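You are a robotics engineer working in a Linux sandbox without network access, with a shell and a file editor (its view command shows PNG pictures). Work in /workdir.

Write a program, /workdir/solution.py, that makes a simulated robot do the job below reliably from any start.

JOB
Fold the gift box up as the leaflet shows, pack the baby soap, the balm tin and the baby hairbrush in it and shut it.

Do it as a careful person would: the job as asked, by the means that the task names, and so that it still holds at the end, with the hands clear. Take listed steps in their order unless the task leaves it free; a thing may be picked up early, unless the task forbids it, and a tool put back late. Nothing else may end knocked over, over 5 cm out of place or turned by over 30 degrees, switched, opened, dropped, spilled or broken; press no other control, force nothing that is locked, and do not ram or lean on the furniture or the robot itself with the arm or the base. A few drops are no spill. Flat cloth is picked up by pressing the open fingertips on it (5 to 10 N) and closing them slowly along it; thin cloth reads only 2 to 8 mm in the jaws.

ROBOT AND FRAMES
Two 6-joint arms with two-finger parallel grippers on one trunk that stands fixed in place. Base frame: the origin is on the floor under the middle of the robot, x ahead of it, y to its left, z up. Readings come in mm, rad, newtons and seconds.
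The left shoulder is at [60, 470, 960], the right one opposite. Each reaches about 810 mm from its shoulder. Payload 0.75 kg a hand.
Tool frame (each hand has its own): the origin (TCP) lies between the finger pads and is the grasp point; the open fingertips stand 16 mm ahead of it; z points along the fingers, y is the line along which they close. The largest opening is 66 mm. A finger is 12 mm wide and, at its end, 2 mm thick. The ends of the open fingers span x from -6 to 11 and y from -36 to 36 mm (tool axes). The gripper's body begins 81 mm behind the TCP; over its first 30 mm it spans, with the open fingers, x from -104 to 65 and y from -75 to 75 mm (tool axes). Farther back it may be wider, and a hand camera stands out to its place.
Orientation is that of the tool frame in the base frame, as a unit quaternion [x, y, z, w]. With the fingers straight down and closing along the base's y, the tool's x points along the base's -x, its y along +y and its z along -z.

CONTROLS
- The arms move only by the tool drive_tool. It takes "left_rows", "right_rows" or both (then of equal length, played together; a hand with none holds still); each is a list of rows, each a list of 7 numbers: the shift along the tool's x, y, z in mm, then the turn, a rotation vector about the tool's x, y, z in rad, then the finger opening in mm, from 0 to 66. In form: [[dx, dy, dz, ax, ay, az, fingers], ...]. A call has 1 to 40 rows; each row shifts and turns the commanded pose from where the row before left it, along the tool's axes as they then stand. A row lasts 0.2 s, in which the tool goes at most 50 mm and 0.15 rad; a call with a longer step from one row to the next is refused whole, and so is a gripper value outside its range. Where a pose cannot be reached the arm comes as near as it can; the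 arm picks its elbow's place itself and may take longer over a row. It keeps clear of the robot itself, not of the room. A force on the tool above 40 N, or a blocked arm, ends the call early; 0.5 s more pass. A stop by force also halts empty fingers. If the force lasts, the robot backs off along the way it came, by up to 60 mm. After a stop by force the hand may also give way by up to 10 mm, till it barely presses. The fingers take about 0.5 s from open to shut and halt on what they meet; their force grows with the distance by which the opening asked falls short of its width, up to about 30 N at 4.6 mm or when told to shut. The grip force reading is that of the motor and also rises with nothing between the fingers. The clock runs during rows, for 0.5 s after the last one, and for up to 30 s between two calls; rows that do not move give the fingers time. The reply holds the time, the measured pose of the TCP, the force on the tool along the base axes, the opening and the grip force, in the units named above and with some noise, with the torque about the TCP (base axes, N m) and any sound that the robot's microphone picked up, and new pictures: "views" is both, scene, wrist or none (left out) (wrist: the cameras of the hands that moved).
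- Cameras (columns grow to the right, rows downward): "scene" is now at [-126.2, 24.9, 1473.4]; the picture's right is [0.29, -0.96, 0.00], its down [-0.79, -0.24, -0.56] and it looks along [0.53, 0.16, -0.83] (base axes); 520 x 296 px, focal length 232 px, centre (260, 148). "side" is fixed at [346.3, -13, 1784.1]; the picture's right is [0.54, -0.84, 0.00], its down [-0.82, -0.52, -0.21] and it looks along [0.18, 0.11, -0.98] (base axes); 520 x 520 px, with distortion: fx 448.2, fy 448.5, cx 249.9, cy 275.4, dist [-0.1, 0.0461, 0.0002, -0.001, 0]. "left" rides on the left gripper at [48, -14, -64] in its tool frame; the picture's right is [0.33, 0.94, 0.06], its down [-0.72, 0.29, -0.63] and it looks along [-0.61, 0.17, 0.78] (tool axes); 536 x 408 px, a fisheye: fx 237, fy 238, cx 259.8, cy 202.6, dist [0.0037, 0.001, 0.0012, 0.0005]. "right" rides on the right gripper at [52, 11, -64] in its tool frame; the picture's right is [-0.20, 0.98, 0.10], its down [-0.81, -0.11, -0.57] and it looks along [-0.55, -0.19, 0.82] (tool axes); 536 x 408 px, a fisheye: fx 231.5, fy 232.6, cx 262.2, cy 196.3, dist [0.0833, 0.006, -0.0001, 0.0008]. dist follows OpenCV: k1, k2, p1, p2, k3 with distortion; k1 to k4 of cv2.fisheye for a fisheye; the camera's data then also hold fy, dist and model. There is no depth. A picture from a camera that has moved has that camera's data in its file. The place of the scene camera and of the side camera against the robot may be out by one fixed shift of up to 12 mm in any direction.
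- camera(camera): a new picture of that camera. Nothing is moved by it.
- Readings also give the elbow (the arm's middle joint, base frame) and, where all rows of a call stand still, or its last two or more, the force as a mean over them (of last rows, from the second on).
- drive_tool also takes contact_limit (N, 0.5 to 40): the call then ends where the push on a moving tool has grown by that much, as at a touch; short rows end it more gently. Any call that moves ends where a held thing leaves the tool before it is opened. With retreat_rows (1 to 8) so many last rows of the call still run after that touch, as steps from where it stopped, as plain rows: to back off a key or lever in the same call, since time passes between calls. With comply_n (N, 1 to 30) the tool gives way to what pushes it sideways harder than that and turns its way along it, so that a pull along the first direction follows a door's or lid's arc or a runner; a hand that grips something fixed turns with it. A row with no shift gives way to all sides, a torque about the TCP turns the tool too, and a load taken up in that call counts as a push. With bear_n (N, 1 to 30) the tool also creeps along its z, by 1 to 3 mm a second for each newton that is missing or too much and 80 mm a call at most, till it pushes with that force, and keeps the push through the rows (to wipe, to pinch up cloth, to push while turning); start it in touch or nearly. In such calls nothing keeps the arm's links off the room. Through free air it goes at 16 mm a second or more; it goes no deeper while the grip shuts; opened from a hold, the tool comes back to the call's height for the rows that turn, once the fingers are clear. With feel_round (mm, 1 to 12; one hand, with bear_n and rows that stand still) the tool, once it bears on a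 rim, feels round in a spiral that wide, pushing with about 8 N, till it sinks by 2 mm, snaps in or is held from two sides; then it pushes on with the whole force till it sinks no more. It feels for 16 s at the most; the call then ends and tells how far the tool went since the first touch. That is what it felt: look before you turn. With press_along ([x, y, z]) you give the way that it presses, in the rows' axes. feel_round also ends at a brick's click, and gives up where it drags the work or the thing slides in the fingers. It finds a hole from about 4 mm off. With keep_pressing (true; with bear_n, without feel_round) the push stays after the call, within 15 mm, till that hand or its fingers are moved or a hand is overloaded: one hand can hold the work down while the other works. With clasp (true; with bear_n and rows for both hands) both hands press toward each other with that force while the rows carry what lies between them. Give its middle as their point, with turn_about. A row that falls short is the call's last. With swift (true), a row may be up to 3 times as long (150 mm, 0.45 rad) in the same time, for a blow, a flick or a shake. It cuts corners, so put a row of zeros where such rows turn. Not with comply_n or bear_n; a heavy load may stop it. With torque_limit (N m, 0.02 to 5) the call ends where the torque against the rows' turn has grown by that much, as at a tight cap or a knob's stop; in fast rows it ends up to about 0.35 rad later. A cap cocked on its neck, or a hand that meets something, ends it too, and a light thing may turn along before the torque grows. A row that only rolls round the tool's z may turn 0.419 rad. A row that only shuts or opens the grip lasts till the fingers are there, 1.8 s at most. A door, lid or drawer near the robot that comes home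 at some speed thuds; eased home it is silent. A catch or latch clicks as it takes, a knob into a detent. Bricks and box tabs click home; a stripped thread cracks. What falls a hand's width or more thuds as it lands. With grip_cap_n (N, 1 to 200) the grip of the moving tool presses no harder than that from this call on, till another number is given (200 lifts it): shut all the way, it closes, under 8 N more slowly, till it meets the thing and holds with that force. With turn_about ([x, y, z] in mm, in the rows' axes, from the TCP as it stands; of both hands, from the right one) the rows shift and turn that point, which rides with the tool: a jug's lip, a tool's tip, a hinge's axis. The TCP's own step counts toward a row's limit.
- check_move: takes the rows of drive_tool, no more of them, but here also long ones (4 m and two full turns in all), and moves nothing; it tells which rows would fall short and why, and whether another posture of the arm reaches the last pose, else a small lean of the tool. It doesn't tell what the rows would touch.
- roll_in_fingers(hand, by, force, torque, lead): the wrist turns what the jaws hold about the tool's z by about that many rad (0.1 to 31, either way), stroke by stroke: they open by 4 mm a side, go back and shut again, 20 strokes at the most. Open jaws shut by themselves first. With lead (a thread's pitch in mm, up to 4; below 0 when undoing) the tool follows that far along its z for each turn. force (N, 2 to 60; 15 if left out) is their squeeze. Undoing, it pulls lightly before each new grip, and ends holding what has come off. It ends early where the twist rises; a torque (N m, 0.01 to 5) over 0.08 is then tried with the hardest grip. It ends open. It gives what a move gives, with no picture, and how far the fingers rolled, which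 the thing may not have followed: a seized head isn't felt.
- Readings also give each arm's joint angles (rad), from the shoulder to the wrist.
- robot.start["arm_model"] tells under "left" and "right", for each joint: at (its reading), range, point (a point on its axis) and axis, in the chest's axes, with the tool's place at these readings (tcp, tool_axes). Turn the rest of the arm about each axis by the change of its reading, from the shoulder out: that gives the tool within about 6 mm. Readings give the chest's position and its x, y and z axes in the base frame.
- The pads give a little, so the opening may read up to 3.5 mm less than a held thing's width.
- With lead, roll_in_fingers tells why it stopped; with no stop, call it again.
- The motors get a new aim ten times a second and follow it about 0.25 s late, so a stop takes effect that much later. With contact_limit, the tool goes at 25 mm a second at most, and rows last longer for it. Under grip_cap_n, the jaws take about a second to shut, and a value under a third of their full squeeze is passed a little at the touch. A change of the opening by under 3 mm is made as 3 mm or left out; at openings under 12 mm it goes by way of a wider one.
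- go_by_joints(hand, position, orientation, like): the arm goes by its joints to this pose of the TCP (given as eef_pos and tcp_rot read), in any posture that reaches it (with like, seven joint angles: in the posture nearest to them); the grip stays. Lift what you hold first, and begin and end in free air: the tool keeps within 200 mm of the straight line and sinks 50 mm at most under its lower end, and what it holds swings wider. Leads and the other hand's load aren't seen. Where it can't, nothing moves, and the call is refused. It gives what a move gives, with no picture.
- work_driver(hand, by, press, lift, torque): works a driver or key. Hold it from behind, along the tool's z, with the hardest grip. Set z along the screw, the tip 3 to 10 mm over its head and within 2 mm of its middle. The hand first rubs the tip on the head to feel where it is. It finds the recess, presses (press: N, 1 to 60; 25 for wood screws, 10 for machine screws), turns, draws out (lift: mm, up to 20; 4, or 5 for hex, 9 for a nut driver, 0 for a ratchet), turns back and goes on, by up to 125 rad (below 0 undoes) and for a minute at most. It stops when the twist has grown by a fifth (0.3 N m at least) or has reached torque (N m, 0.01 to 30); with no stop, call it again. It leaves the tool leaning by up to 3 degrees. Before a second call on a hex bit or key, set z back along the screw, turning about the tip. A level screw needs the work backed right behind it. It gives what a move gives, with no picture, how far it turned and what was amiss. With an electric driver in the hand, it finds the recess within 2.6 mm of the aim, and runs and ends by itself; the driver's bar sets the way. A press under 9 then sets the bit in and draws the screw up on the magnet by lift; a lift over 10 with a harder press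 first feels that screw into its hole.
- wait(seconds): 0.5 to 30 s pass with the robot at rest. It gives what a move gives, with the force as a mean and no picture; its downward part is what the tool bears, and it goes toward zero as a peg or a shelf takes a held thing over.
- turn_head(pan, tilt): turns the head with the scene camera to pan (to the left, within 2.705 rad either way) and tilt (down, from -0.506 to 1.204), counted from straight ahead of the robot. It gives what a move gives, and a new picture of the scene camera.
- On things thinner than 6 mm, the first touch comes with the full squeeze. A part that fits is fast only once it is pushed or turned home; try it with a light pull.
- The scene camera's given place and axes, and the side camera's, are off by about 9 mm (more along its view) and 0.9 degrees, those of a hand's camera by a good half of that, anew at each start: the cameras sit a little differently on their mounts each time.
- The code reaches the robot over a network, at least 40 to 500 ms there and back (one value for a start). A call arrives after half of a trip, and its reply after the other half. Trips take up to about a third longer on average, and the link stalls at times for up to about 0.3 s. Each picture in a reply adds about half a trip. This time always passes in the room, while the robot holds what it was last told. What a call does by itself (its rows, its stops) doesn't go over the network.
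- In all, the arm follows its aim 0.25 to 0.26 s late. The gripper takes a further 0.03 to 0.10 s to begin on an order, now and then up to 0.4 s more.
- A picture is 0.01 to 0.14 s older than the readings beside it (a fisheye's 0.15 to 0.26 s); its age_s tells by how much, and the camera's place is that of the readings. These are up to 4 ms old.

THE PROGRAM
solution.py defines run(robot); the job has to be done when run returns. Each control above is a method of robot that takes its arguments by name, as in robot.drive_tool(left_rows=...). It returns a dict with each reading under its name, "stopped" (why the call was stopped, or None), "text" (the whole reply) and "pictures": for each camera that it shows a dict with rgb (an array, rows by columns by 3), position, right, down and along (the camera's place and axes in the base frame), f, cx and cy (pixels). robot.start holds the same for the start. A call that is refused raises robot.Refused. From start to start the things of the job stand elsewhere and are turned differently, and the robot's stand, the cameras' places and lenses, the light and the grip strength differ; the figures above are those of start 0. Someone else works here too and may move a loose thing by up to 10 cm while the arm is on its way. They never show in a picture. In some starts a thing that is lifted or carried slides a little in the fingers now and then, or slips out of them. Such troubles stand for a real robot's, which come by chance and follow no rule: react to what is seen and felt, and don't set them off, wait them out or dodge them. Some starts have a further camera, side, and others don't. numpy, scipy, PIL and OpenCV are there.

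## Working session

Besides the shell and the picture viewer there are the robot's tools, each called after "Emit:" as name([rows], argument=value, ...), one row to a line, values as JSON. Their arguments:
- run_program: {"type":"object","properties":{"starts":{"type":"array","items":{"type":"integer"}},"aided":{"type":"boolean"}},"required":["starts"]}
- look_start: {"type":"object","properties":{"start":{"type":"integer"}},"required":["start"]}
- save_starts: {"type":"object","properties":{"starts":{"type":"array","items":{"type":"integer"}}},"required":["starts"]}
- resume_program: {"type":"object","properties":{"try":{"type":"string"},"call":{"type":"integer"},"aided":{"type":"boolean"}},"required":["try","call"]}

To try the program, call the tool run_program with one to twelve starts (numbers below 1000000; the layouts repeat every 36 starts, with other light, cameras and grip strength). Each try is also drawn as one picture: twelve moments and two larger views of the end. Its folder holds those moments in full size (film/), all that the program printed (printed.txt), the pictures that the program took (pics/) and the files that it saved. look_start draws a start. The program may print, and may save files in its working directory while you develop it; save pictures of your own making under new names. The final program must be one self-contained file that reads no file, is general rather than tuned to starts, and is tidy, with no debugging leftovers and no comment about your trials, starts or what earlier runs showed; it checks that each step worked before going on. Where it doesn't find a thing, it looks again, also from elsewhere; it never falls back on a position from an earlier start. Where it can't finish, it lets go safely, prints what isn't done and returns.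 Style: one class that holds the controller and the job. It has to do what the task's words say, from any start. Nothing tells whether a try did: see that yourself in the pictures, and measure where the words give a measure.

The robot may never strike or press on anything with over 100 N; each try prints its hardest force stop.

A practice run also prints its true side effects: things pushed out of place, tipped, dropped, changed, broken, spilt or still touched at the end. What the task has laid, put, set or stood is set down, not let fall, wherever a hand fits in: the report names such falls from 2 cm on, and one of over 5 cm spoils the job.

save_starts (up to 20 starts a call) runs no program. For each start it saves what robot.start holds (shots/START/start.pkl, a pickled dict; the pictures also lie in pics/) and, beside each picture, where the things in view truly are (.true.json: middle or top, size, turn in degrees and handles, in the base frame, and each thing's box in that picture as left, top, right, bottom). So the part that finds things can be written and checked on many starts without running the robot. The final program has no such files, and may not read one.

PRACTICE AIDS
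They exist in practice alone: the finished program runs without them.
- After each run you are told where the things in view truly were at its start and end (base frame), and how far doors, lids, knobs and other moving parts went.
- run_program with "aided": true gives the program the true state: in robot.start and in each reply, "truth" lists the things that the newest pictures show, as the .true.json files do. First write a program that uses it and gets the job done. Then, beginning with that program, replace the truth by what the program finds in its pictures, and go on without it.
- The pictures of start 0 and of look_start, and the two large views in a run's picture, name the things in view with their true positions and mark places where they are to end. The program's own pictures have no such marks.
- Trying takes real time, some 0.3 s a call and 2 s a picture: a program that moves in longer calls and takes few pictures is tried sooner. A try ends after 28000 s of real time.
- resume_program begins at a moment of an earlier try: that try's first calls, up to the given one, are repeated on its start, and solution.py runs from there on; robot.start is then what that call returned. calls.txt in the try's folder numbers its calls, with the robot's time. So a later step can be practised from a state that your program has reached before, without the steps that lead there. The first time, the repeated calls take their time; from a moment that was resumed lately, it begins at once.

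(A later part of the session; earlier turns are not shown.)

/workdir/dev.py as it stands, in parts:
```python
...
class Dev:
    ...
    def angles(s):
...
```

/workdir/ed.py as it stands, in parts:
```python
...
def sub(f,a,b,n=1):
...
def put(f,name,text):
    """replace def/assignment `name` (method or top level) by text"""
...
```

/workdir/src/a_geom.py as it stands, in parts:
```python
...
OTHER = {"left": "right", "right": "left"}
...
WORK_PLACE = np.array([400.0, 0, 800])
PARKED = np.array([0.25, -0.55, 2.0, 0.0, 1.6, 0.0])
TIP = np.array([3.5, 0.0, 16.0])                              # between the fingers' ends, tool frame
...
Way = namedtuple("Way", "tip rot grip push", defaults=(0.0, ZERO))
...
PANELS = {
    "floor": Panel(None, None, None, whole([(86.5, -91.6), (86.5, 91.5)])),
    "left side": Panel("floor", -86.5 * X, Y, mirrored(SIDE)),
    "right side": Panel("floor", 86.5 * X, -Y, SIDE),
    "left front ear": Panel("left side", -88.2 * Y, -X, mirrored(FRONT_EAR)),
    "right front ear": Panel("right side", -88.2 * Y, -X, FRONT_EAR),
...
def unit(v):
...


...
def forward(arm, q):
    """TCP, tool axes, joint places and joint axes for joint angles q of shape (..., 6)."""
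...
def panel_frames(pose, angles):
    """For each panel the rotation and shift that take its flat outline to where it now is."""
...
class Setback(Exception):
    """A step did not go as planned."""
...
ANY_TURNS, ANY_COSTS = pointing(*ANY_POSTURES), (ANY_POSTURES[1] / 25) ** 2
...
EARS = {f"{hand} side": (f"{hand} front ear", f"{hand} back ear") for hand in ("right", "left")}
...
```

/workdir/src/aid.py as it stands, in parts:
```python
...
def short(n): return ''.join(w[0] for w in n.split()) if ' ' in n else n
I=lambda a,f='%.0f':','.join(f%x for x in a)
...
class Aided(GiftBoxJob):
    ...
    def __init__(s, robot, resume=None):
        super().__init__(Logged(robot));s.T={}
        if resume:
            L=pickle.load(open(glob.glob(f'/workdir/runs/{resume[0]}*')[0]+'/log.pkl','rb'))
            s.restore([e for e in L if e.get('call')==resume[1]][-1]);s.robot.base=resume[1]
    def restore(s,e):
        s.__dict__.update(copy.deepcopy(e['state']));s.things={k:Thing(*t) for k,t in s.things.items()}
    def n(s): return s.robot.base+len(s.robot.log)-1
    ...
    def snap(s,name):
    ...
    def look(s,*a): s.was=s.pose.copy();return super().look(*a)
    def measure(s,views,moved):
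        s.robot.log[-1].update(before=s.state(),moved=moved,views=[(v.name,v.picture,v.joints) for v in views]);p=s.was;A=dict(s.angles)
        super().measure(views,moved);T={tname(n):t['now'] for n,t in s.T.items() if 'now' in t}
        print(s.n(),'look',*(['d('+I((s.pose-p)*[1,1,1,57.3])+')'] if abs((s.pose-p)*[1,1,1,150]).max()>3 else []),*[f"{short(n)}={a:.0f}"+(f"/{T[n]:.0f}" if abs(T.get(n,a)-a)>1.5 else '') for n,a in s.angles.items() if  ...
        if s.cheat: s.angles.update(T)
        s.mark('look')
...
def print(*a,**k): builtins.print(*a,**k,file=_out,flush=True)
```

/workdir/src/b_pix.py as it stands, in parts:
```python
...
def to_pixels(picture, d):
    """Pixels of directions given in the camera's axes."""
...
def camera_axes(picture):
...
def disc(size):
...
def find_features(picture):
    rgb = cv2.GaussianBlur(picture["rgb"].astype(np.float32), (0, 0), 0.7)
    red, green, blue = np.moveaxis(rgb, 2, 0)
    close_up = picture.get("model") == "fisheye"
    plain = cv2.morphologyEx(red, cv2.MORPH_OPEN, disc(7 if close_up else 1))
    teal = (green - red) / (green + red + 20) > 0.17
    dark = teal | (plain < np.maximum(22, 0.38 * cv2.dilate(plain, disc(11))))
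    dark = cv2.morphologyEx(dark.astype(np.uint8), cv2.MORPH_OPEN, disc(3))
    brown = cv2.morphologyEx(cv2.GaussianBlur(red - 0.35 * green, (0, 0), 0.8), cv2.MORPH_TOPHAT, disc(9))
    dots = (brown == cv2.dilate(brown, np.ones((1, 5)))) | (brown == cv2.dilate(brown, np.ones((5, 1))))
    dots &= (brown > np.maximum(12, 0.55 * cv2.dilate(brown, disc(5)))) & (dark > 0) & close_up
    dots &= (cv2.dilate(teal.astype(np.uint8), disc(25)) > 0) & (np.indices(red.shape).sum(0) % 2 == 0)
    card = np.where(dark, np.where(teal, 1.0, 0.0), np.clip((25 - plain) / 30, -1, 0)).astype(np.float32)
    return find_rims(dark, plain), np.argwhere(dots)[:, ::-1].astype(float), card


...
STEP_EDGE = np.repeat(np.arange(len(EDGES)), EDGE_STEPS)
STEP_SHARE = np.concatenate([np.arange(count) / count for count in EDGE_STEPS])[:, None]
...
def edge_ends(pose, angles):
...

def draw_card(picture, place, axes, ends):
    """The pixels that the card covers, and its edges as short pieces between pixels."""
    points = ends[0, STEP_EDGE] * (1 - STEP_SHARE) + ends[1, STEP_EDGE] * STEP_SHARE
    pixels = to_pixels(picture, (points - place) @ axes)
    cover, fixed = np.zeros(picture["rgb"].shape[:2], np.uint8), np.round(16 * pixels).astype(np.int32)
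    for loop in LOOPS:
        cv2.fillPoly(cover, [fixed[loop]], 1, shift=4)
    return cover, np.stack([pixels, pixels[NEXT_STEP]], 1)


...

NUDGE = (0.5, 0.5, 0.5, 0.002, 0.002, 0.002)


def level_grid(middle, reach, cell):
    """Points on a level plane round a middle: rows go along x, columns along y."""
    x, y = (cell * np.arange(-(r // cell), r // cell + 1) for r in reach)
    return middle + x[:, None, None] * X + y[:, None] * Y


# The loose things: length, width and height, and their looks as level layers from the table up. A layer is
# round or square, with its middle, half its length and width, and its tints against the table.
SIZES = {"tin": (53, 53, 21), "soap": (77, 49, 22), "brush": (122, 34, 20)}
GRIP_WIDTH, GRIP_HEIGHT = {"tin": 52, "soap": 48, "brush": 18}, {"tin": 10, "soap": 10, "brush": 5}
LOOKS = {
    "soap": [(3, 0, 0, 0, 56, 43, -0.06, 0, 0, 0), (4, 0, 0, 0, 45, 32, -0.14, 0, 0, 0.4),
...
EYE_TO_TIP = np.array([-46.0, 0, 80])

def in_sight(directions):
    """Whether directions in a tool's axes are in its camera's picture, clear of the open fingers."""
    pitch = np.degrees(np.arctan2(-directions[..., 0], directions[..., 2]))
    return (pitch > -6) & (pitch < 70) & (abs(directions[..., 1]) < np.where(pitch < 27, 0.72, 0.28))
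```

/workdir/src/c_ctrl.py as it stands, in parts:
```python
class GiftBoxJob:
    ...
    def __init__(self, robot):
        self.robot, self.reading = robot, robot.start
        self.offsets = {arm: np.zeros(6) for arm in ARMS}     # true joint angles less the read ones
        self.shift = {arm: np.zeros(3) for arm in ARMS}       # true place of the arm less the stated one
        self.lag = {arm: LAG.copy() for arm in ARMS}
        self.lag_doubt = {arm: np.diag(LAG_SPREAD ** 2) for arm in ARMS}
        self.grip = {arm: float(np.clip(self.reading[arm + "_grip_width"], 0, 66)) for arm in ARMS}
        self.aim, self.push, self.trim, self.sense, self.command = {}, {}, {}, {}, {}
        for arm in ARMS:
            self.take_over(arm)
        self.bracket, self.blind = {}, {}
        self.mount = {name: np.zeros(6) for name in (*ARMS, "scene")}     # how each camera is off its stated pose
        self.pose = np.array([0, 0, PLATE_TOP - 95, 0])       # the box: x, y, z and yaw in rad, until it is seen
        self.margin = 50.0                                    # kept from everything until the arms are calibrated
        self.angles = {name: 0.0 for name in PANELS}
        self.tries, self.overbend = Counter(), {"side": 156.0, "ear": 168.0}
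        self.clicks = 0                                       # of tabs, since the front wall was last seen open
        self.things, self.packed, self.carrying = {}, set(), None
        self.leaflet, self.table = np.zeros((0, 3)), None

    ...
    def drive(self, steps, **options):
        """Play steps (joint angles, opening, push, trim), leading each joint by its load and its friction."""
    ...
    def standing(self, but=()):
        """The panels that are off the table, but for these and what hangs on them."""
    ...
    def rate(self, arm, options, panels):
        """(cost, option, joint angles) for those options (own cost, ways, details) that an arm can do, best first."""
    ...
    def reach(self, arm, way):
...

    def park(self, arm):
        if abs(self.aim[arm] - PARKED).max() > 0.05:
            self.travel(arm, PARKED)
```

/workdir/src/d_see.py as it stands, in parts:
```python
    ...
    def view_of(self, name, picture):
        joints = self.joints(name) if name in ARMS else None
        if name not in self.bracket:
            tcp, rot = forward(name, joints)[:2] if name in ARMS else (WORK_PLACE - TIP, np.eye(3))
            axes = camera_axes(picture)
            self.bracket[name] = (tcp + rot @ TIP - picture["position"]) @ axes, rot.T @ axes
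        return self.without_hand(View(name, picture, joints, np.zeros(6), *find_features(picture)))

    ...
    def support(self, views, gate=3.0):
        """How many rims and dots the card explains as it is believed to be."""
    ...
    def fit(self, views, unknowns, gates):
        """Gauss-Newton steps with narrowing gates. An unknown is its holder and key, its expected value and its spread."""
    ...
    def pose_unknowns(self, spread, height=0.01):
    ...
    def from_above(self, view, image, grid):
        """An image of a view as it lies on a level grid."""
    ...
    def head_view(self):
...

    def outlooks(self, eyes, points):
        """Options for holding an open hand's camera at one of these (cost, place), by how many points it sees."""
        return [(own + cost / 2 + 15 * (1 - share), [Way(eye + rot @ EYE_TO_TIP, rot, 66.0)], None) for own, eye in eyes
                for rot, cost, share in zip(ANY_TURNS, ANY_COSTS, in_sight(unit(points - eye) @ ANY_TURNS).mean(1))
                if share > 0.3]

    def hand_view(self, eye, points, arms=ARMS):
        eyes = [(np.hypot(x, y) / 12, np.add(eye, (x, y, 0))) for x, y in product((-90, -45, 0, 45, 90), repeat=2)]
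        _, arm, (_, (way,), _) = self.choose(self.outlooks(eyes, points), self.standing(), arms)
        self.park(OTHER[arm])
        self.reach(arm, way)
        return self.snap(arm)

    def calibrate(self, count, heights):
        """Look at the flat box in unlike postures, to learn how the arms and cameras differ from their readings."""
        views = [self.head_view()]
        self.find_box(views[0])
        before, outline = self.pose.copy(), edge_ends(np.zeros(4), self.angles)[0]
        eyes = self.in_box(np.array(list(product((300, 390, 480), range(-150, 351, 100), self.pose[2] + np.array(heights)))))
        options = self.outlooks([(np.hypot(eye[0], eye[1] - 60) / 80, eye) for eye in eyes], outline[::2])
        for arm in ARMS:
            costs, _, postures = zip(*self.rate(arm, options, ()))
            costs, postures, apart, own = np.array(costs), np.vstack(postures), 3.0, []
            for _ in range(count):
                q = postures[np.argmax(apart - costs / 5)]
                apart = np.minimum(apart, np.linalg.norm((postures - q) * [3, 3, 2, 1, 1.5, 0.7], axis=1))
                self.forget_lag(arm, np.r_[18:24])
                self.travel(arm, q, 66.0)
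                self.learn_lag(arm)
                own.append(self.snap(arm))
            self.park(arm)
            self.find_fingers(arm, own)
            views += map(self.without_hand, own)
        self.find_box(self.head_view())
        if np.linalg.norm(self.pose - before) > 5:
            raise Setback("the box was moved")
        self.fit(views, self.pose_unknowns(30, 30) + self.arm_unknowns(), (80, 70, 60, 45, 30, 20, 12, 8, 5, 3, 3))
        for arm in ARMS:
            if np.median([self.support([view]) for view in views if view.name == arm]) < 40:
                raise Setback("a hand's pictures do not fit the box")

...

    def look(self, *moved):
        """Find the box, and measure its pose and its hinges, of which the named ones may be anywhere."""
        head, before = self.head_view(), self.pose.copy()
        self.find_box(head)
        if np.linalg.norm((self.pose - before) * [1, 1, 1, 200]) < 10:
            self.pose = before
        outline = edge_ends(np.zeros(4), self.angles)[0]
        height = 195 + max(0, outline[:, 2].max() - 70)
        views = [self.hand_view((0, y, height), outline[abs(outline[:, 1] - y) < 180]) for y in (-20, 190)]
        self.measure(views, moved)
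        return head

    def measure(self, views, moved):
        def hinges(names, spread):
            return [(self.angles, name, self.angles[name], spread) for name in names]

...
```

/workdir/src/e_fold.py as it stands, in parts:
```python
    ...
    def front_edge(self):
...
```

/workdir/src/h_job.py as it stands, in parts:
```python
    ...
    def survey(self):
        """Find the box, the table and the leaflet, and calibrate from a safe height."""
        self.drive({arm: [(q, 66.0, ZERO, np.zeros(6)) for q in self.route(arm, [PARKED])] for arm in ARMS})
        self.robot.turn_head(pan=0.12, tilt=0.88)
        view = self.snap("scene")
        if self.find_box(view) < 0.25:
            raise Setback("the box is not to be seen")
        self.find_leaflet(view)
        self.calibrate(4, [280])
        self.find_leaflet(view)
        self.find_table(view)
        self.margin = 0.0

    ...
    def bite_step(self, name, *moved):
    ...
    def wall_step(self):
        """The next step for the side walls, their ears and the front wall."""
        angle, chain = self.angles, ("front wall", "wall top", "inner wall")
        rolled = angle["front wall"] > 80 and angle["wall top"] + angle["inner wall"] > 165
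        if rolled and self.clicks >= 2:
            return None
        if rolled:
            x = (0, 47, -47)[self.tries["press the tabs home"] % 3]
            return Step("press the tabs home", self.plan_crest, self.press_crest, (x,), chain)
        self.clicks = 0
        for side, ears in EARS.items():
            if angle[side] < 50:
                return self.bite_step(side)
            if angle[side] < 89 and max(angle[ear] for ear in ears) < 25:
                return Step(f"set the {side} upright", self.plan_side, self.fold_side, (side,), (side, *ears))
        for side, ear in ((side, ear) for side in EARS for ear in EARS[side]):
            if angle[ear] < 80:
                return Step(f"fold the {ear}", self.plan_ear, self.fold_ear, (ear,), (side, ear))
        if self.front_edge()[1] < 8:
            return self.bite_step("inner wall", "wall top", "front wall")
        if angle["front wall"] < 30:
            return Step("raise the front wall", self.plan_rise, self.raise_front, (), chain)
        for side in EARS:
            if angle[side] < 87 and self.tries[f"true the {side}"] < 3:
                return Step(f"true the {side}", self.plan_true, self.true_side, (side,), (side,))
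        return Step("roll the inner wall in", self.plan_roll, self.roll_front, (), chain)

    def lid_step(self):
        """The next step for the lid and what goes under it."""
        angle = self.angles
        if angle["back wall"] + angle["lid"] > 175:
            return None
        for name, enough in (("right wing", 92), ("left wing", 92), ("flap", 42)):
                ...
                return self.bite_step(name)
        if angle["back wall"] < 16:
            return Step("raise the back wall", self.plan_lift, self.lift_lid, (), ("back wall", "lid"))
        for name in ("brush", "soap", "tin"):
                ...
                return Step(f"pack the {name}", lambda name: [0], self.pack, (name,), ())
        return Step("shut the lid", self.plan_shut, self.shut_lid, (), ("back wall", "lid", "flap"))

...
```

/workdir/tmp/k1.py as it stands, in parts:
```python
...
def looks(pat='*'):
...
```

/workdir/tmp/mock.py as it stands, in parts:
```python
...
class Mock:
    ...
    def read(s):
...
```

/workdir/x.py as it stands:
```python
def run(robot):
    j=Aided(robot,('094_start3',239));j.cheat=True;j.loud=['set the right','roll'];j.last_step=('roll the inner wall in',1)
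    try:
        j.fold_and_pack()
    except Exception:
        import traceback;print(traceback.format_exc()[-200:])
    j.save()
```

View /workdir/tmp/a.png

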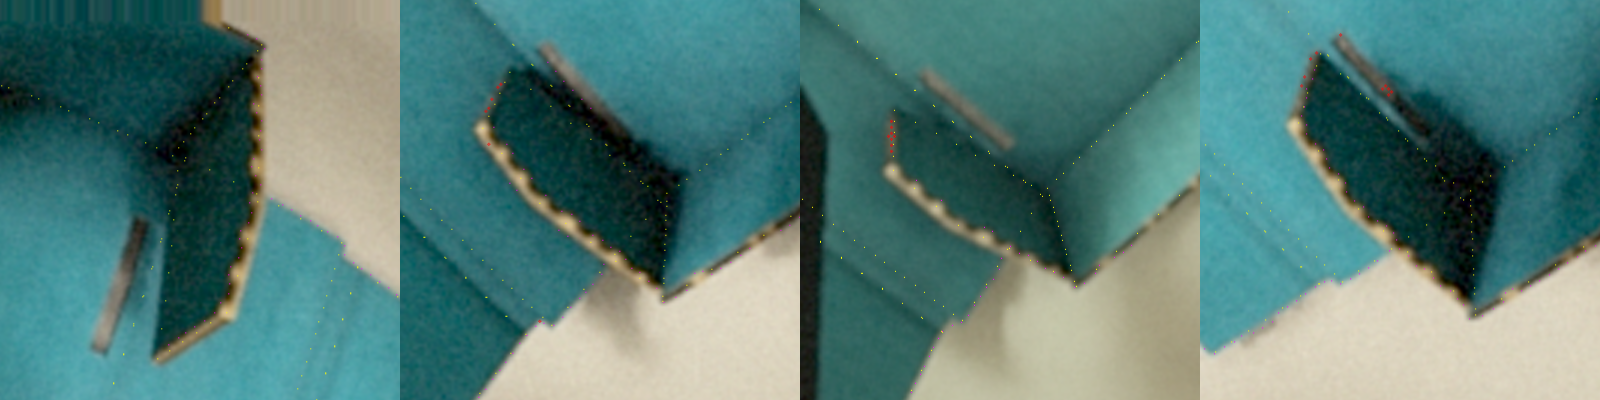

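```bash
cd /workdir && python3 - <<'E'
from ed import *
f='b_pix.py'
sub(f,"& (dark > 0) & close_up\n","& close_up\n    dots &= cv2.morphologyEx(dark, cv2.MORPH_CLOSE, disc(11)) > 0\n")
put(f,'in_sight','')
f='d_see.py'
sub(f,'''        if name not in self.bracket:
            tcp, rot = forward(name, joints)[:2] if name in ARMS else (WORK_PLACE - TIP, np.eye(3))
            axes = camera_axes(picture)
            self.bracket[name] = (tcp + rot @ TIP - picture["position"]) @ axes, rot.T @ axes
''','''        if name not in self.bracket:
            tcp, rot = forward(name, joints)[:2] if name in ARMS else (WORK_PLACE - TIP, np.eye(3))
            axes, self.lens[name] = camera_axes(picture), {key: value for key, value in picture.items() if key != "rgb"}
            self.bracket[name] = (tcp + rot @ TIP - picture["position"]) @ axes, rot.T @ axes
''')
sub('c_ctrl.py',"self.bracket, self.blind = {}, {}","self.lens, self.bracket, self.blind = {}, {}, {}")
put(f,'outlooks','''
    def in_sight(self, arm, directions):
        """Whether directions in a tool's axes are in its camera's picture, clear of the open fingers."""
        (ahead, axes), lens = self.bracket[arm], self.lens[arm]
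        eye, off = TIP - axes @ (ahead + self.mount[arm][:3]), to_pixels(lens, directions @ axes) - [lens["cx"], lens["cy"]]
        at = eye + directions * (12 - eye[0]) / np.minimum(directions[..., :1], -0.001)
        clear = (at[..., 2] > 14) | (abs(at[..., 1]) < np.interp(at[..., 2], (-55, 10), (0, 24)))
        return clear & (abs(off[..., 1]) < 182) & (np.linalg.norm(off, axis=-1) < 240)

    def outlooks(self, arm, eyes, points, weights=None):
        """Options for holding an open hand's camera at one of these (cost, place), by how many points it sees."""
        options = []
        for own, eye in eyes:
            shares = np.average(self.in_sight(arm, unit(points - eye) @ ANY_TURNS), 1, weights)
            options += [(own + cost / 2 + 20 * (1 - share), [Way(eye + rot @ EYE_TO_TIP, rot, 66.0)], None)
                        for rot, cost, share in zip(ANY_TURNS, ANY_COSTS, shares) if share > 0.3]
        return self.rate(arm, options, self.standing())
''')
put(f,'hand_view','''
    def hand_view(self, eye, points, weights=None):
        """A picture of points from about this place, by whichever hand suits."""
        eyes = [(np.hypot(x, y) / 12, np.add(eye, (x, y, 0))) for x, y in product((-90, -45, 0, 45), (-70, 0, 70))]
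        best = [(cost + 2 * self.parked(arm), arm, option[1][0])
                for arm in ARMS for cost, option, _ in self.outlooks(arm, eyes, points, weights)[:1]]
        if not best:
            raise Setback("no hand can look there")
        _, arm, way = min(best)
        self.park(OTHER[arm])
        self.reach(arm, way)
        return self.snap(arm)
''')
sub(f,'''        options = self.outlooks([(np.hypot(eye[0], eye[1] - 60) / 80, eye) for eye in eyes], outline[::2])
''','''        eyes = [(np.hypot(eye[0], eye[1] - 60) / 80, eye) for eye in eyes]
''')
sub(f,"zip(*self.rate(arm, options, ()))","zip(*self.outlooks(arm, eyes, outline[::6]))")
sub(f,"apart - costs / 5","apart - costs / 6")
sub('c_ctrl.py','''    def park(self, arm):
        if abs(self.aim[arm] - PARKED).max() > 0.05:
''','''    def parked(self, arm):
        return abs(self.aim[arm] - PARKED).max() < 0.05

    def park(self, arm):
        if not self.parked(arm):
''')
sub('h_job.py',"        self.drive({arm: [(q, 66.0,","        for arm in ARMS:\n            self.view_of(arm, self.robot.start[\"pictures\"][arm])\n        self.drive({arm: [(q, 66.0,")
put(f,'scan','''
    def scan(self, views, guesses):
        """Set some hinges to the one of these guesses that explains the views best."""
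        def merit(guess):
            self.angles.update(guess)
            return self.support(views, 4) - 0.03 * sum(abs(guess[name] - before[name]) for name in guess)

        before = dict(self.angles)
        self.angles.update(max(guesses, key=merit))
''')
put(f,'look','''
    def look(self, *moved):
        """Find the box, and measure its pose and its hinges, of which the named ones may be anywhere."""
        head, before = self.head_view(), self.pose.copy()
        self.find_box(head, *ROUGH_GUESSES.get(moved[:1], ()))
        poses = [before] + [self.pose.copy()] * bool(np.linalg.norm((self.pose - before) * [1, 1, 1, 200]) > 8)
        self.pose, name = poses[-1].copy(), moved[0] if moved else "left side"
        rot, shift = panel_frames(np.zeros(4), self.angles)[PANELS[name].parent]
        out, along = unit(PANELS[name].hinge), abs(PANELS[name].axis)
        crease = shift + rot @ (PANELS[name].hinge + along * np.r_[np.mean(PANELS[name].outline, 0), 0])
        points = edge_points(edge_ends(np.zeros(4), self.angles))[::14]
        weights = np.exp(-(np.linalg.norm(points - crease - 30 * out, axis=1) / 120) ** 2) + 0.05
        above = np.r_[crease[:2], 195 + max(0, points[:, 2].max() - 80)]
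        self.measure([head] + [self.hand_view(above + by, points, weights) for by in (-80 * out, 25 * out - 60 * along)], poses, moved)
''')
put(f,'measure','''
    def measure(self, views, poses, moved):
        before, found = self.angles, []
        for self.pose in poses:
            self.angles = dict(before)
            self.fit(views, self.pose_unknowns(8), (20, 12, 7, 4))
            for name in moved + moved[:-1]:
                self.scan(views, GUESSES[name])
            free = {hinge for name in moved for hinge in GUESSES[name][0]}
            hinges = [(self.angles, name, self.angles[name], 5 if name in free else 2.5) for name in free | set(self.standing())]
            self.fit(views, self.pose_unknowns(4) + hinges, (8, 6, 4, 3, 2))
            found.append((self.support(views), self.pose, self.angles))
        _, self.pose, self.angles = max(found, key=lambda f: f[0])
''')
put(f,'find_box','''
    def find_box(self, view, *guesses):
        """Search the table for the box's outline as the head sees it, folded as believed or as one of the guesses."""
        middle, found = np.array([450, 150, self.pose[2]]), []
        grid = level_grid(middle, (420, 780), 4)
        card = self.from_above(view, view.card, grid)
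        for yaw, guess in product(np.radians(np.arange(-80, 81, 5)), ({}, *guesses)):
            if not guesses or abs(yaw - self.pose[3]) < 0.4:
                cover, _ = draw_card(view.picture, *self.eye(view), edge_ends([*middle, yaw], self.angles | guess))
                shape = self.from_above(view, np.float32(cover), grid)
                _, score, _, at = cv2.minMaxLoc(cv2.filter2D(card, -1, shape, borderType=cv2.BORDER_CONSTANT))
                found.append((score, shape.sum(), self.angles | guess, *grid[at[::-1]][:2], yaw))
        score, area, self.angles, *self.pose[[0, 1, 3]] = max(found, key=lambda f: f[0])
        self.fit([view], self.pose_unknowns(30), (8, 5, 3, 2, 2))
        return score / area
''')
sub('b_pix.py','''def draw_card(picture, place, axes, ends):
    """The pixels that the card covers, and its edges as short pieces between pixels."""
    points = ends[0, STEP_EDGE] * (1 - STEP_SHARE) + ends[1, STEP_EDGE] * STEP_SHARE
    pixels = to_pixels(picture, (points - place) @ axes)
''','''def edge_points(ends):
    return ends[0, STEP_EDGE] * (1 - STEP_SHARE) + ends[1, STEP_EDGE] * STEP_SHARE


def draw_card(picture, place, axes, ends):
    """The pixels that the card covers, and its edges as short pieces between pixels."""
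    pixels = to_pixels(picture, (edge_points(ends) - place) @ axes)
''')
sub('b_pix.py',"NUDGE = (0.5, 0.5, 0.5, 0.002, 0.002, 0.002)\n",'''NUDGE = (0.5, 0.5, 0.5, 0.002, 0.002, 0.002)
# How a hinge, or a chain of hinges, may stand after it was worked on.
CHAIN = ("front wall", "wall top", "inner wall")
ROLLED = dict.fromkeys(CHAIN, 90.0)
GUESSES = {name: [{name: angle} for angle in np.arange(-60.0 if "ear" in name else 0.0, 121, 2.5)] for name in PANELS}
GUESSES["front wall"] = [ROLLED] + [dict(zip(CHAIN, (front, share * bend, (1 - share) * bend))) for front, bend, share
                                    in product(np.arange(0.0, 77, 4), range(0, 161, 8), (0.05, 0.3, 0.55)) if bend > 150 * share - 8]
GUESSES["back wall"] = [{"back wall": back, "lid": lid} for back, lid in product(np.arange(0.0, 91, 2.5), np.arange(0.0, 97, 6))]
ROUGH_GUESSES = {
    ("front wall",): [ROLLED, dict(zip(CHAIN, (45.0, 1.0, 23.0))), dict(zip(CHAIN, (55.0, 40.0, 70.0)))],
    ("back wall",): [{"back wall": back, "lid": lid} for back, lid in
                     np.array([(12, 0), (25, 0), (38, 0), (50, 0), (50, 20), (50, 40), (65, 50), (80, 60), (85, 75), (89, 92.0)])],
}
''')
sub('h_job.py','angle, chain = self.angles, ("front wall", "wall top", "inner wall")','angle, chain = self.angles, ("front wall", *EARS)')
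sub('h_job.py','self.bite_step("inner wall", "wall top", "front wall")','self.bite_step("inner wall")')
sub('h_job.py','rolled = angle["front wall"] > 80 and angle["wall top"] + angle["inner wall"] > 165','rolled = angle["front wall"] > 82')
sub('h_job.py','("back wall", "lid"))','("back wall",))')
sub('h_job.py','("back wall", "lid", "flap"))','("back wall", "flap"))')
sub('aid.py',"def measure(s,views,moved)","def measure(s,views,poses,moved)")
sub('aid.py',"super().measure(views,moved)","super().measure(views,poses,moved)")
sub('aid.py',"s.__dict__.update(copy.deepcopy(e['state']));","s.__dict__.update(copy.deepcopy(e['state']));s.cost=[0];")
sub('aid.py',";s.robot.base=resume[1]",";s.robot.base=resume[1]\n            for e in L: s.lens.update({n:{k:v for k,v in p.items() if k!='rgb'} for n,p in e['r'].get('pictures',{}).items()})")
E
sh mk2.sh x.py; cat > tmp/k6.py <<'E'
exec(open('/workdir/tmp/k1.py').read())
N=0;t=time.time()
for n,j,V,moved,A,head in looks(*sys.argv[1:]):
    moved={'inner wall':('inner wall',),'front wall':('front wall',*EARS),'back wall':('back wall',)+('flap',)*('flap' in moved)}.get(moved[0],moved) if moved else ()
    if hasattr(j,'was'): j.pose=j.was.copy()
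    it=iter(V);j.head_view=lambda:head;j.hand_view=lambda*a:next(it);j.look(*moved);N+=1
    bad=[f"{short(k)}={a:.0f}/{A[k]:.0f}" for k,a in j.angles.items() if abs(a-A[k])>3.5 and k not in CHAIN[1:]]
    e=j.front_edge();j.angles=A;e=e-j.front_edge()
    if np.linalg.norm(e)>3: bad.append('edge '+I(e))
    if bad: print(n,*map(short,moved),':',*bad)
print(N,time.time()-t)
E
python3 tmp/k6.py
```

```text
094_3_0193 rs rfe rbe : rbe=-6/0
094_3_0217 rs rfe rbe : rbe=-11/0
094_6_0866 fw rs ls : rfe=93/89
094_6_0923 fw rs ls : rfe=93/89
094_6_0981 fw rs ls : rfe=94/89
096_3_0818 rw : rw=24/18
096_3_0949 lw : lw=45/38
096_3_0970 lw : lw=75/70
096_3_1082 bw : flap=69/65
98 350.0632162094116
```

```bash
cd /workdir && wc -l src/*.py && cat src/a_geom.py
```

```text
   258 src/a_geom.py
    73 src/aid.py
   234 src/b_pix.py
   285 src/c_ctrl.py
   271 src/d_see.py
   335 src/e_fold.py
    84 src/f_slide.py
   176 src/g_pack.py
   106 src/h_job.py
  1822 total
"""Folds a roll-end gift box, packs three things in it and shuts it, with two soft arms.

Lengths are in mm, forces in N and hinge angles in degrees. The box frame has its origin in
the middle of the box's floor, y toward the lid and z up.
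"""
import re
from collections import Counter, namedtuple
from itertools import product

import cv2
import numpy as np
from scipy.linalg import block_diag
from scipy.ndimage import map_coordinates
from scipy.optimize import least_squares
from scipy.spatial import ConvexHull, cKDTree
from scipy.spatial.distance import cdist
from scipy.spatial.transform import Rotation

X, Y, Z = np.eye(3)
ZERO = np.zeros(3)

# The arms.
ARMS = ("left", "right")
OTHER = {"left": "right", "right": "left"}
MIRROR = {"left": -1.0, "right": 1.0}
SHOULDER = {"left": np.array([60.0, 470, 960]), "right": np.array([60.0, -470, 960])}
UPPER_ARM, FOREARM, HAND, CRANK = np.hypot(300, 59.55), 300.0, 199.74, np.arctan2(59.55, 300)
JOINT_LOW = np.array([-1.6, -1.2, 0.55, -2.3, 0.25, -2.9])    # off the stops and the singular postures
JOINT_HIGH = np.array([1.9, 1.17, 2.9, 2.3, 2.1, 2.9])
STIFFNESS = np.array([70, 265, 270, 80, 90, 40]) * 1e3        # N mm per rad
LAG = np.r_[np.zeros(6), 0, -21, -14, -45, -94, 0, 0.5, 15, 7, 2.2, 3.8, 1.6, np.zeros(6)] * 1e-3   # see lag_terms
LAG_SPREAD = np.r_[[8e3] * 3, [20] * 3, 0, 5, 5, 40, 30, 0, 1.5, 4, 3, 2, 2, 2, 1.5, [3] * 5] * 1e-3
WORK_PLACE = np.array([400.0, 0, 800])
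PARKED = np.array([0.25, -0.55, 2.0, 0.0, 1.6, 0.0])
TIP = np.array([3.5, 0.0, 16.0])                              # between the fingers' ends, tool frame
PLATE_EDGE, PLATE_TOP = 195.0, 835.0                          # the plate that carries the arms

# Where the fingertips are to be, how the hand is turned and opened, and how it pushes there.
Way = namedtuple("Way", "tip rot grip push", defaults=(0.0, ZERO))
Panel = namedtuple("Panel", "parent hinge axis outline")
Thing = namedtuple("Thing", "centre heading size")
# A step of the job: its name, its planning and its doing, what both are told, and the hinges that it may move.
Step = namedtuple("Step", "title plan act details moved")


def mirrored(outline):
    return [(-x, y) for x, y in outline[::-1]]


def whole(half):
    return half + mirrored(half)


# The blank.
CARD, WALL = 3.0, 49.0
SIDE = [(86.5, -88.2), (135.5, -88.2), (135.5, 88.2), (86.5, 88.2)]
FRONT_EAR = [(90.5, -147.3), (123.5, -147.3), (133.6, -127.4), (133.6, -88.2), (90.5, -88.2)]
BACK_EAR = [(90.5, 88.2), (133.6, 88.2), (133.6, 126.1), (123.5, 146.1), (90.5, 146.1)]
WING = [(82, 147.5), (96.6, 153.7), (108.8, 167.3), (122.8, 192.9), (122.8, 292.6), (82, 309)]
PANELS = {
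    "floor": Panel(None, None, None, whole([(86.5, -91.6), (86.5, 91.5)])),
    "left side": Panel("floor", -86.5 * X, Y, mirrored(SIDE)),
    "right side": Panel("floor", 86.5 * X, -Y, SIDE),
    "left front ear": Panel("left side", -88.2 * Y, -X, mirrored(FRONT_EAR)),
    "right front ear": Panel("right side", -88.2 * Y, -X, FRONT_EAR),
    "left back ear": Panel("left side", 88.2 * Y, X, mirrored(BACK_EAR)),
    "right back ear": Panel("right side", 88.2 * Y, X, BACK_EAR),
    "front wall": Panel("floor", -91.6 * Y, -X, whole([(87.5, -140.7), (87.5, -91.6)])),
    "wall top": Panel("front wall", -140.7 * Y, -X, whole([(84, -147.5), (84, -140.7)])),
    "inner wall": Panel("wall top", -147.5 * Y, -X, whole(
        [(29.8, -193.6), (31.8, -196.5), (63.3, -196.5), (65.3, -193.6), (80.8, -193.6), (83.6, -147.5)])),
    "back wall": Panel("floor", 91.5 * Y, X, whole([(87.5, 91.5), (87.5, 140.5)])),
    "lid": Panel("back wall", 140.5 * Y, X, whole([(82, 140.5), (82, 315.9)])),
    "left wing": Panel("lid", -82 * X, Y, mirrored(WING)),
    "right wing": Panel("lid", 82 * X, -Y, WING),
    "flap": Panel("lid", 313.8 * Y, X, whole([(77.8, 313.8), (65.1, 356)])),
}


def unit(v):
    return v / (np.linalg.norm(v, axis=-1, keepdims=True) + 1e-12)


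def spin(axis, angle):
    """Rotation matrices about a unit axis, for one angle in rad or an array of them."""
    k = np.array([[0, -axis[2], axis[1]], [axis[2], 0, -axis[0]], [-axis[1], axis[0], 0]])
    angle = np.asarray(angle)[..., None, None]
    return np.eye(3) + np.sin(angle) * k + (1 - np.cos(angle)) * (k @ k)


def turn(axis, degrees):
    return spin(axis, np.radians(degrees))


def rotvec(matrix):
    return Rotation.from_matrix(matrix).as_rotvec()


def bearing(v):
    return np.degrees(np.arctan2(v[1], v[0]))


def pointing(heading, lean=0.0, sway=0.0, roll=0.0):
    """Fingers down, with their ends leant toward a heading and swayed to its left, rolled about themselves."""
    return turn(Z, heading) @ turn(Y, -lean) @ turn(X, sway) @ turn(Z, roll) @ np.diag([-1.0, 1, -1])


def forward(arm, q):
    """TCP, tool axes, joint places and joint axes for joint angles q of shape (..., 6)."""
    m, q = MIRROR[arm], np.moveaxis(q, -1, 0)
    waist = spin(Z, m * q[0])
    elbow = SHOULDER[arm] + (waist @ spin(Y, q[1] + CRANK))[..., 2] * UPPER_ARM
    fore = waist @ spin(Y, q[1] + q[2]) @ spin(Z, m * q[3])
    wrist = elbow + fore[..., 2] * FOREARM
    rot = fore @ spin(Y, q[4]) @ spin(Z, m * q[5])
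    shoulder = np.broadcast_to(SHOULDER[arm], wrist.shape)
    places = np.stack([shoulder, shoulder, elbow, wrist, wrist, wrist], -2)
    axes = np.stack([m * waist[..., 2], waist[..., 1], waist[..., 1],
                     m * fore[..., 2], fore[..., 1], m * rot[..., 2]], -2)
    return wrist + rot[..., 2] * HAND, rot, places, axes


def inverse(arm, tcp, rot):
    """Joint angles, elbow up and wrist bent down; a pose out of reach gives a straight elbow."""
    m, d = MIRROR[arm], tcp - rot[..., 2] * HAND - SHOULDER[arm]
    span = np.linalg.norm(d, axis=-1)
    waist, slope = np.arctan2(d[..., 1], d[..., 0]), np.arccos(d[..., 2] / span)
    upper = slope - np.arccos(np.clip((UPPER_ARM ** 2 + span ** 2 - FOREARM ** 2) / (2 * UPPER_ARM * span), -1, 1))
    fore = slope + np.arccos(np.clip((FOREARM ** 2 + span ** 2 - UPPER_ARM ** 2) / (2 * FOREARM * span), -1, 1))
    w = np.swapaxes(spin(Z, waist) @ spin(Y, fore), -1, -2) @ rot
    return np.stack([m * waist, upper - CRANK, fore - upper + CRANK, m * np.arctan2(w[..., 1, 2], w[..., 0, 2]),
                     np.arccos(np.clip(w[..., 2, 2], -1, 1)), m * np.arctan2(w[..., 2, 1], -w[..., 2, 0])], -1)


def lag_terms(arm, q, sense):
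    """How the joints' lag depends on an error in the commanded pose, on sag, on friction and on a local rest."""
    tcp, _, places, axes = forward(arm, q)
    jacobian = np.hstack([np.cross(axes, WORK_PLACE - places), axes]).T
    masses = np.array([0.3 * places[1] + 0.7 * places[2], (places[2] + places[3]) / 2, (places[3] + tcp) / 2])
    moments = -np.cross(axes[:, None], masses - places[:, None])[..., 2] / 1000
    weight = (moments * [[0, 0, 0], [1, 1, 1], [0, 1, 1], [0, 0, 1], [0, 0, 1], [0, 0, 0]]).sum(1)
    return np.hstack([np.linalg.inv(jacobian), np.diag(weight), np.diag(sense), np.eye(6)])


def hand_balls():
    """Balls that cover a hand: x, y, z, radius, and the share of the opening by which y grows."""
    balls = [(3.5 - 0.07 * d, s * (0.8 + 0.2 * d), 16 - d, 3.5 + 0.27 * d, s / 2)
             for d in (8, 20, 36, 56, 80) for s in (-1, 1)]
    balls += [(-7, s * 20, -92, 27, s / 2) for s in (-1, 1)]
    balls += [(-7, y, -100, 30, 0) for y in (-36, 0, 36)]
    balls += [(-82, 0, -104, 31, 0), (-50, 0, -112, 22, 0), (52, 0, -74, 27, 0),
              (0, 0, -135, 38, 0), (0, 0, -190, 38, 0)]
    return np.array(balls)


HAND_BALLS = hand_balls()
FINGER_BALLS = 8                                              # the first balls, which may touch the work
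FOREARM_BALLS = np.linspace(0.15, 1, 6)[:, None]
RADII = np.r_[HAND_BALLS[:, 3], np.full(len(FOREARM_BALLS), 38.0)]


def arm_balls(arm, q, grip=66.0):
    """The middles of the balls that cover a hand and its forearm."""
    tcp, rot, places, _ = forward(arm, q)
    local = HAND_BALLS[:, :3] + np.asarray(grip)[..., None, None] * HAND_BALLS[:, 4:] * Y
    elbow, wrist = places[..., 2:3, :], places[..., 3:4, :]
    hand = tcp[..., None, :] + local @ np.swapaxes(rot, -1, -2)
    return np.concatenate([hand, wrist + FOREARM_BALLS * (elbow - wrist)], -2)


def panel_frames(pose, angles):
    """For each panel the rotation and shift that take its flat outline to where it now is."""
    frames = {"floor": (spin(Z, pose[3]), np.array(pose[:3], float))}
    for name, panel in list(PANELS.items())[1:]:
        rot, shift = frames[panel.parent]
        fold = turn(panel.axis, angles.get(name, 0.0))
        frames[name] = (rot @ fold, shift + rot @ (panel.hinge - fold @ panel.hinge))
    return frames


def card_distance(points, frames):
    """Distance from points to the nearest of these panels, each taken as a rectangle."""
    nearest = np.full(points.shape[:-1], np.inf)
    for name, (rot, shift) in frames.items():
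        outline = np.pad(PANELS[name].outline, ((0, 0), (0, 1)))
        local = (points - shift) @ rot
        nearest = np.minimum(nearest, np.linalg.norm(local - np.clip(local, outline.min(0), outline.max(0)), axis=-1))
    return nearest


class Setback(Exception):
    """A step did not go as planned."""


def shifted(way, by):
    return way._replace(tip=way.tip + by)


def overhang(rot):
    """How far the lowest corner of a fingertip lies below the middle of its inner edge."""
    return 4.85 * abs(rot[2, 0]) + 1.56 * abs(rot[2, 1])


def finger_section(rot, up, height):
    """The corners of the shut fingers' section at this height over their tip, from the tip."""
    corners = np.array(list(product((-4.85, 4.85), (-1.56, 1.56), (0,)))) @ rot.T
    edges = np.array(list(product((-0.349, 0.209), (-0.416, 0.416), (-1,)))) @ rot.T
    return corners + edges * np.maximum((height - corners @ up) / np.maximum(edges @ up, 0.1), 0)[:, None]


def outline_of(thing):
    """Points all over the top and the bottom of a loose thing."""
    grid = np.array(list(product(np.linspace(-0.5, 0.5, 7), (-0.5, 0, 0.5), (-0.5, 0.5))))
    grid[:, :2] /= np.maximum(1, np.hypot(*grid.T[:2]) / (0.5 if thing.size[0] == thing.size[1] else 1))[:, None]
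    return thing.centre + (grid * thing.size) @ turn(Z, thing.heading).T


def crowding(room):
    """The cost of having only so much room."""
    return np.where(room > 3, (np.maximum(30 - room, 0) / 8) ** 2, np.inf)


HOLD_POSTURES = np.array(list(product((0, 15, 27, 36, 44, 52), (-30, -15, 0, 15, 30), range(-135, 136, 45)))).T
HOLD_TURNS = pointing(0, *HOLD_POSTURES)
HOLD_COSTS = (HOLD_POSTURES[0] / 35) ** 2 + (HOLD_POSTURES[1] / 30) ** 2 + (HOLD_POSTURES[2] / 150) ** 2
ANY_POSTURES = np.array([(heading, lean, 0, roll) for lean in (0, 15, 27, 36, 44) for roll in range(0, 360, 45)
                         for heading in range(0, 360, 30 if lean else 360)]).T
ANY_TURNS, ANY_COSTS = pointing(*ANY_POSTURES), (ANY_POSTURES[1] / 25) ** 2
DRAG_FORCE, BALANCE = 19.0, 65.0

# Panels that are folded while their neighbour lies flat: middle of the crease, way out, width, places along the edge,
# and how far they have to be bent to stay as they should when they spring back.
Fold = namedtuple("Fold", "middle out width places overbend")
FLAT_FOLDS = {
    "left side": Fold(-86.5 * X, -X, 49, [-50, -25, 0, 25, 50], 167),
    "right side": Fold(86.5 * X, X, 49, [-50, -25, 0, 25, 50], 167),
    "inner wall": Fold(-147.5 * Y, -Y, 46.1, [-12, 0, 12], 147),
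    "left wing": Fold(-82 * X + 243 * Y, -X, 40.8, [-30, 0, 30], 172),
    "right wing": Fold(82 * X + 243 * Y, X, 40.8, [-30, 0, 30], 172),
    "flap": Fold(313.8 * Y, Y, 42.2, [-30, 0, 30], 100),
}
EARS = {f"{hand} side": (f"{hand} front ear", f"{hand} back ear") for hand in ("right", "left")}
FREE_FLOOR = np.array([[0, 8], [68, 68]])                     # middle and half size
FRONT = ("front wall", "left front ear", "right front ear")
BITE_TILT, BITE_PRESS = 35.0, 25.0
# The leading fingertip's way down the inner wall, from the front crease: y, z, lean, opening, push along y and z.
TUCK_PATH = [(4, 66, 30, 44, 6, -3), (12, 64, 30, 44, 7, -6), (19, 58, 30, 44, 4, -7), (26, 49, 28, 44, 2, -6),
             (33, 38, 20, 39, 0, -4), (36, 25, 10, 39, 0, -3), (33, 14, 2, 35, 0, -3), (30, 4, -3, 32, 0, -3),
             (29, 3, -3, 30, 0, -1)]
Jaws = namedtuple("Jaws", "crease out rot")


def astride(jaws, heel, tilt, opening):
    """The way that has one finger on the card, so far out from a crease, and the other raised by a tilt."""
    raised = turn(np.cross(jaws.out, Z), tilt)
    rot = raised @ jaws.rot
    return Way(jaws.crease + heel * jaws.out + (CARD / 2 + overhang(rot)) * Z + opening / 2 * raised @ jaws.out,
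               rot, opening)
```

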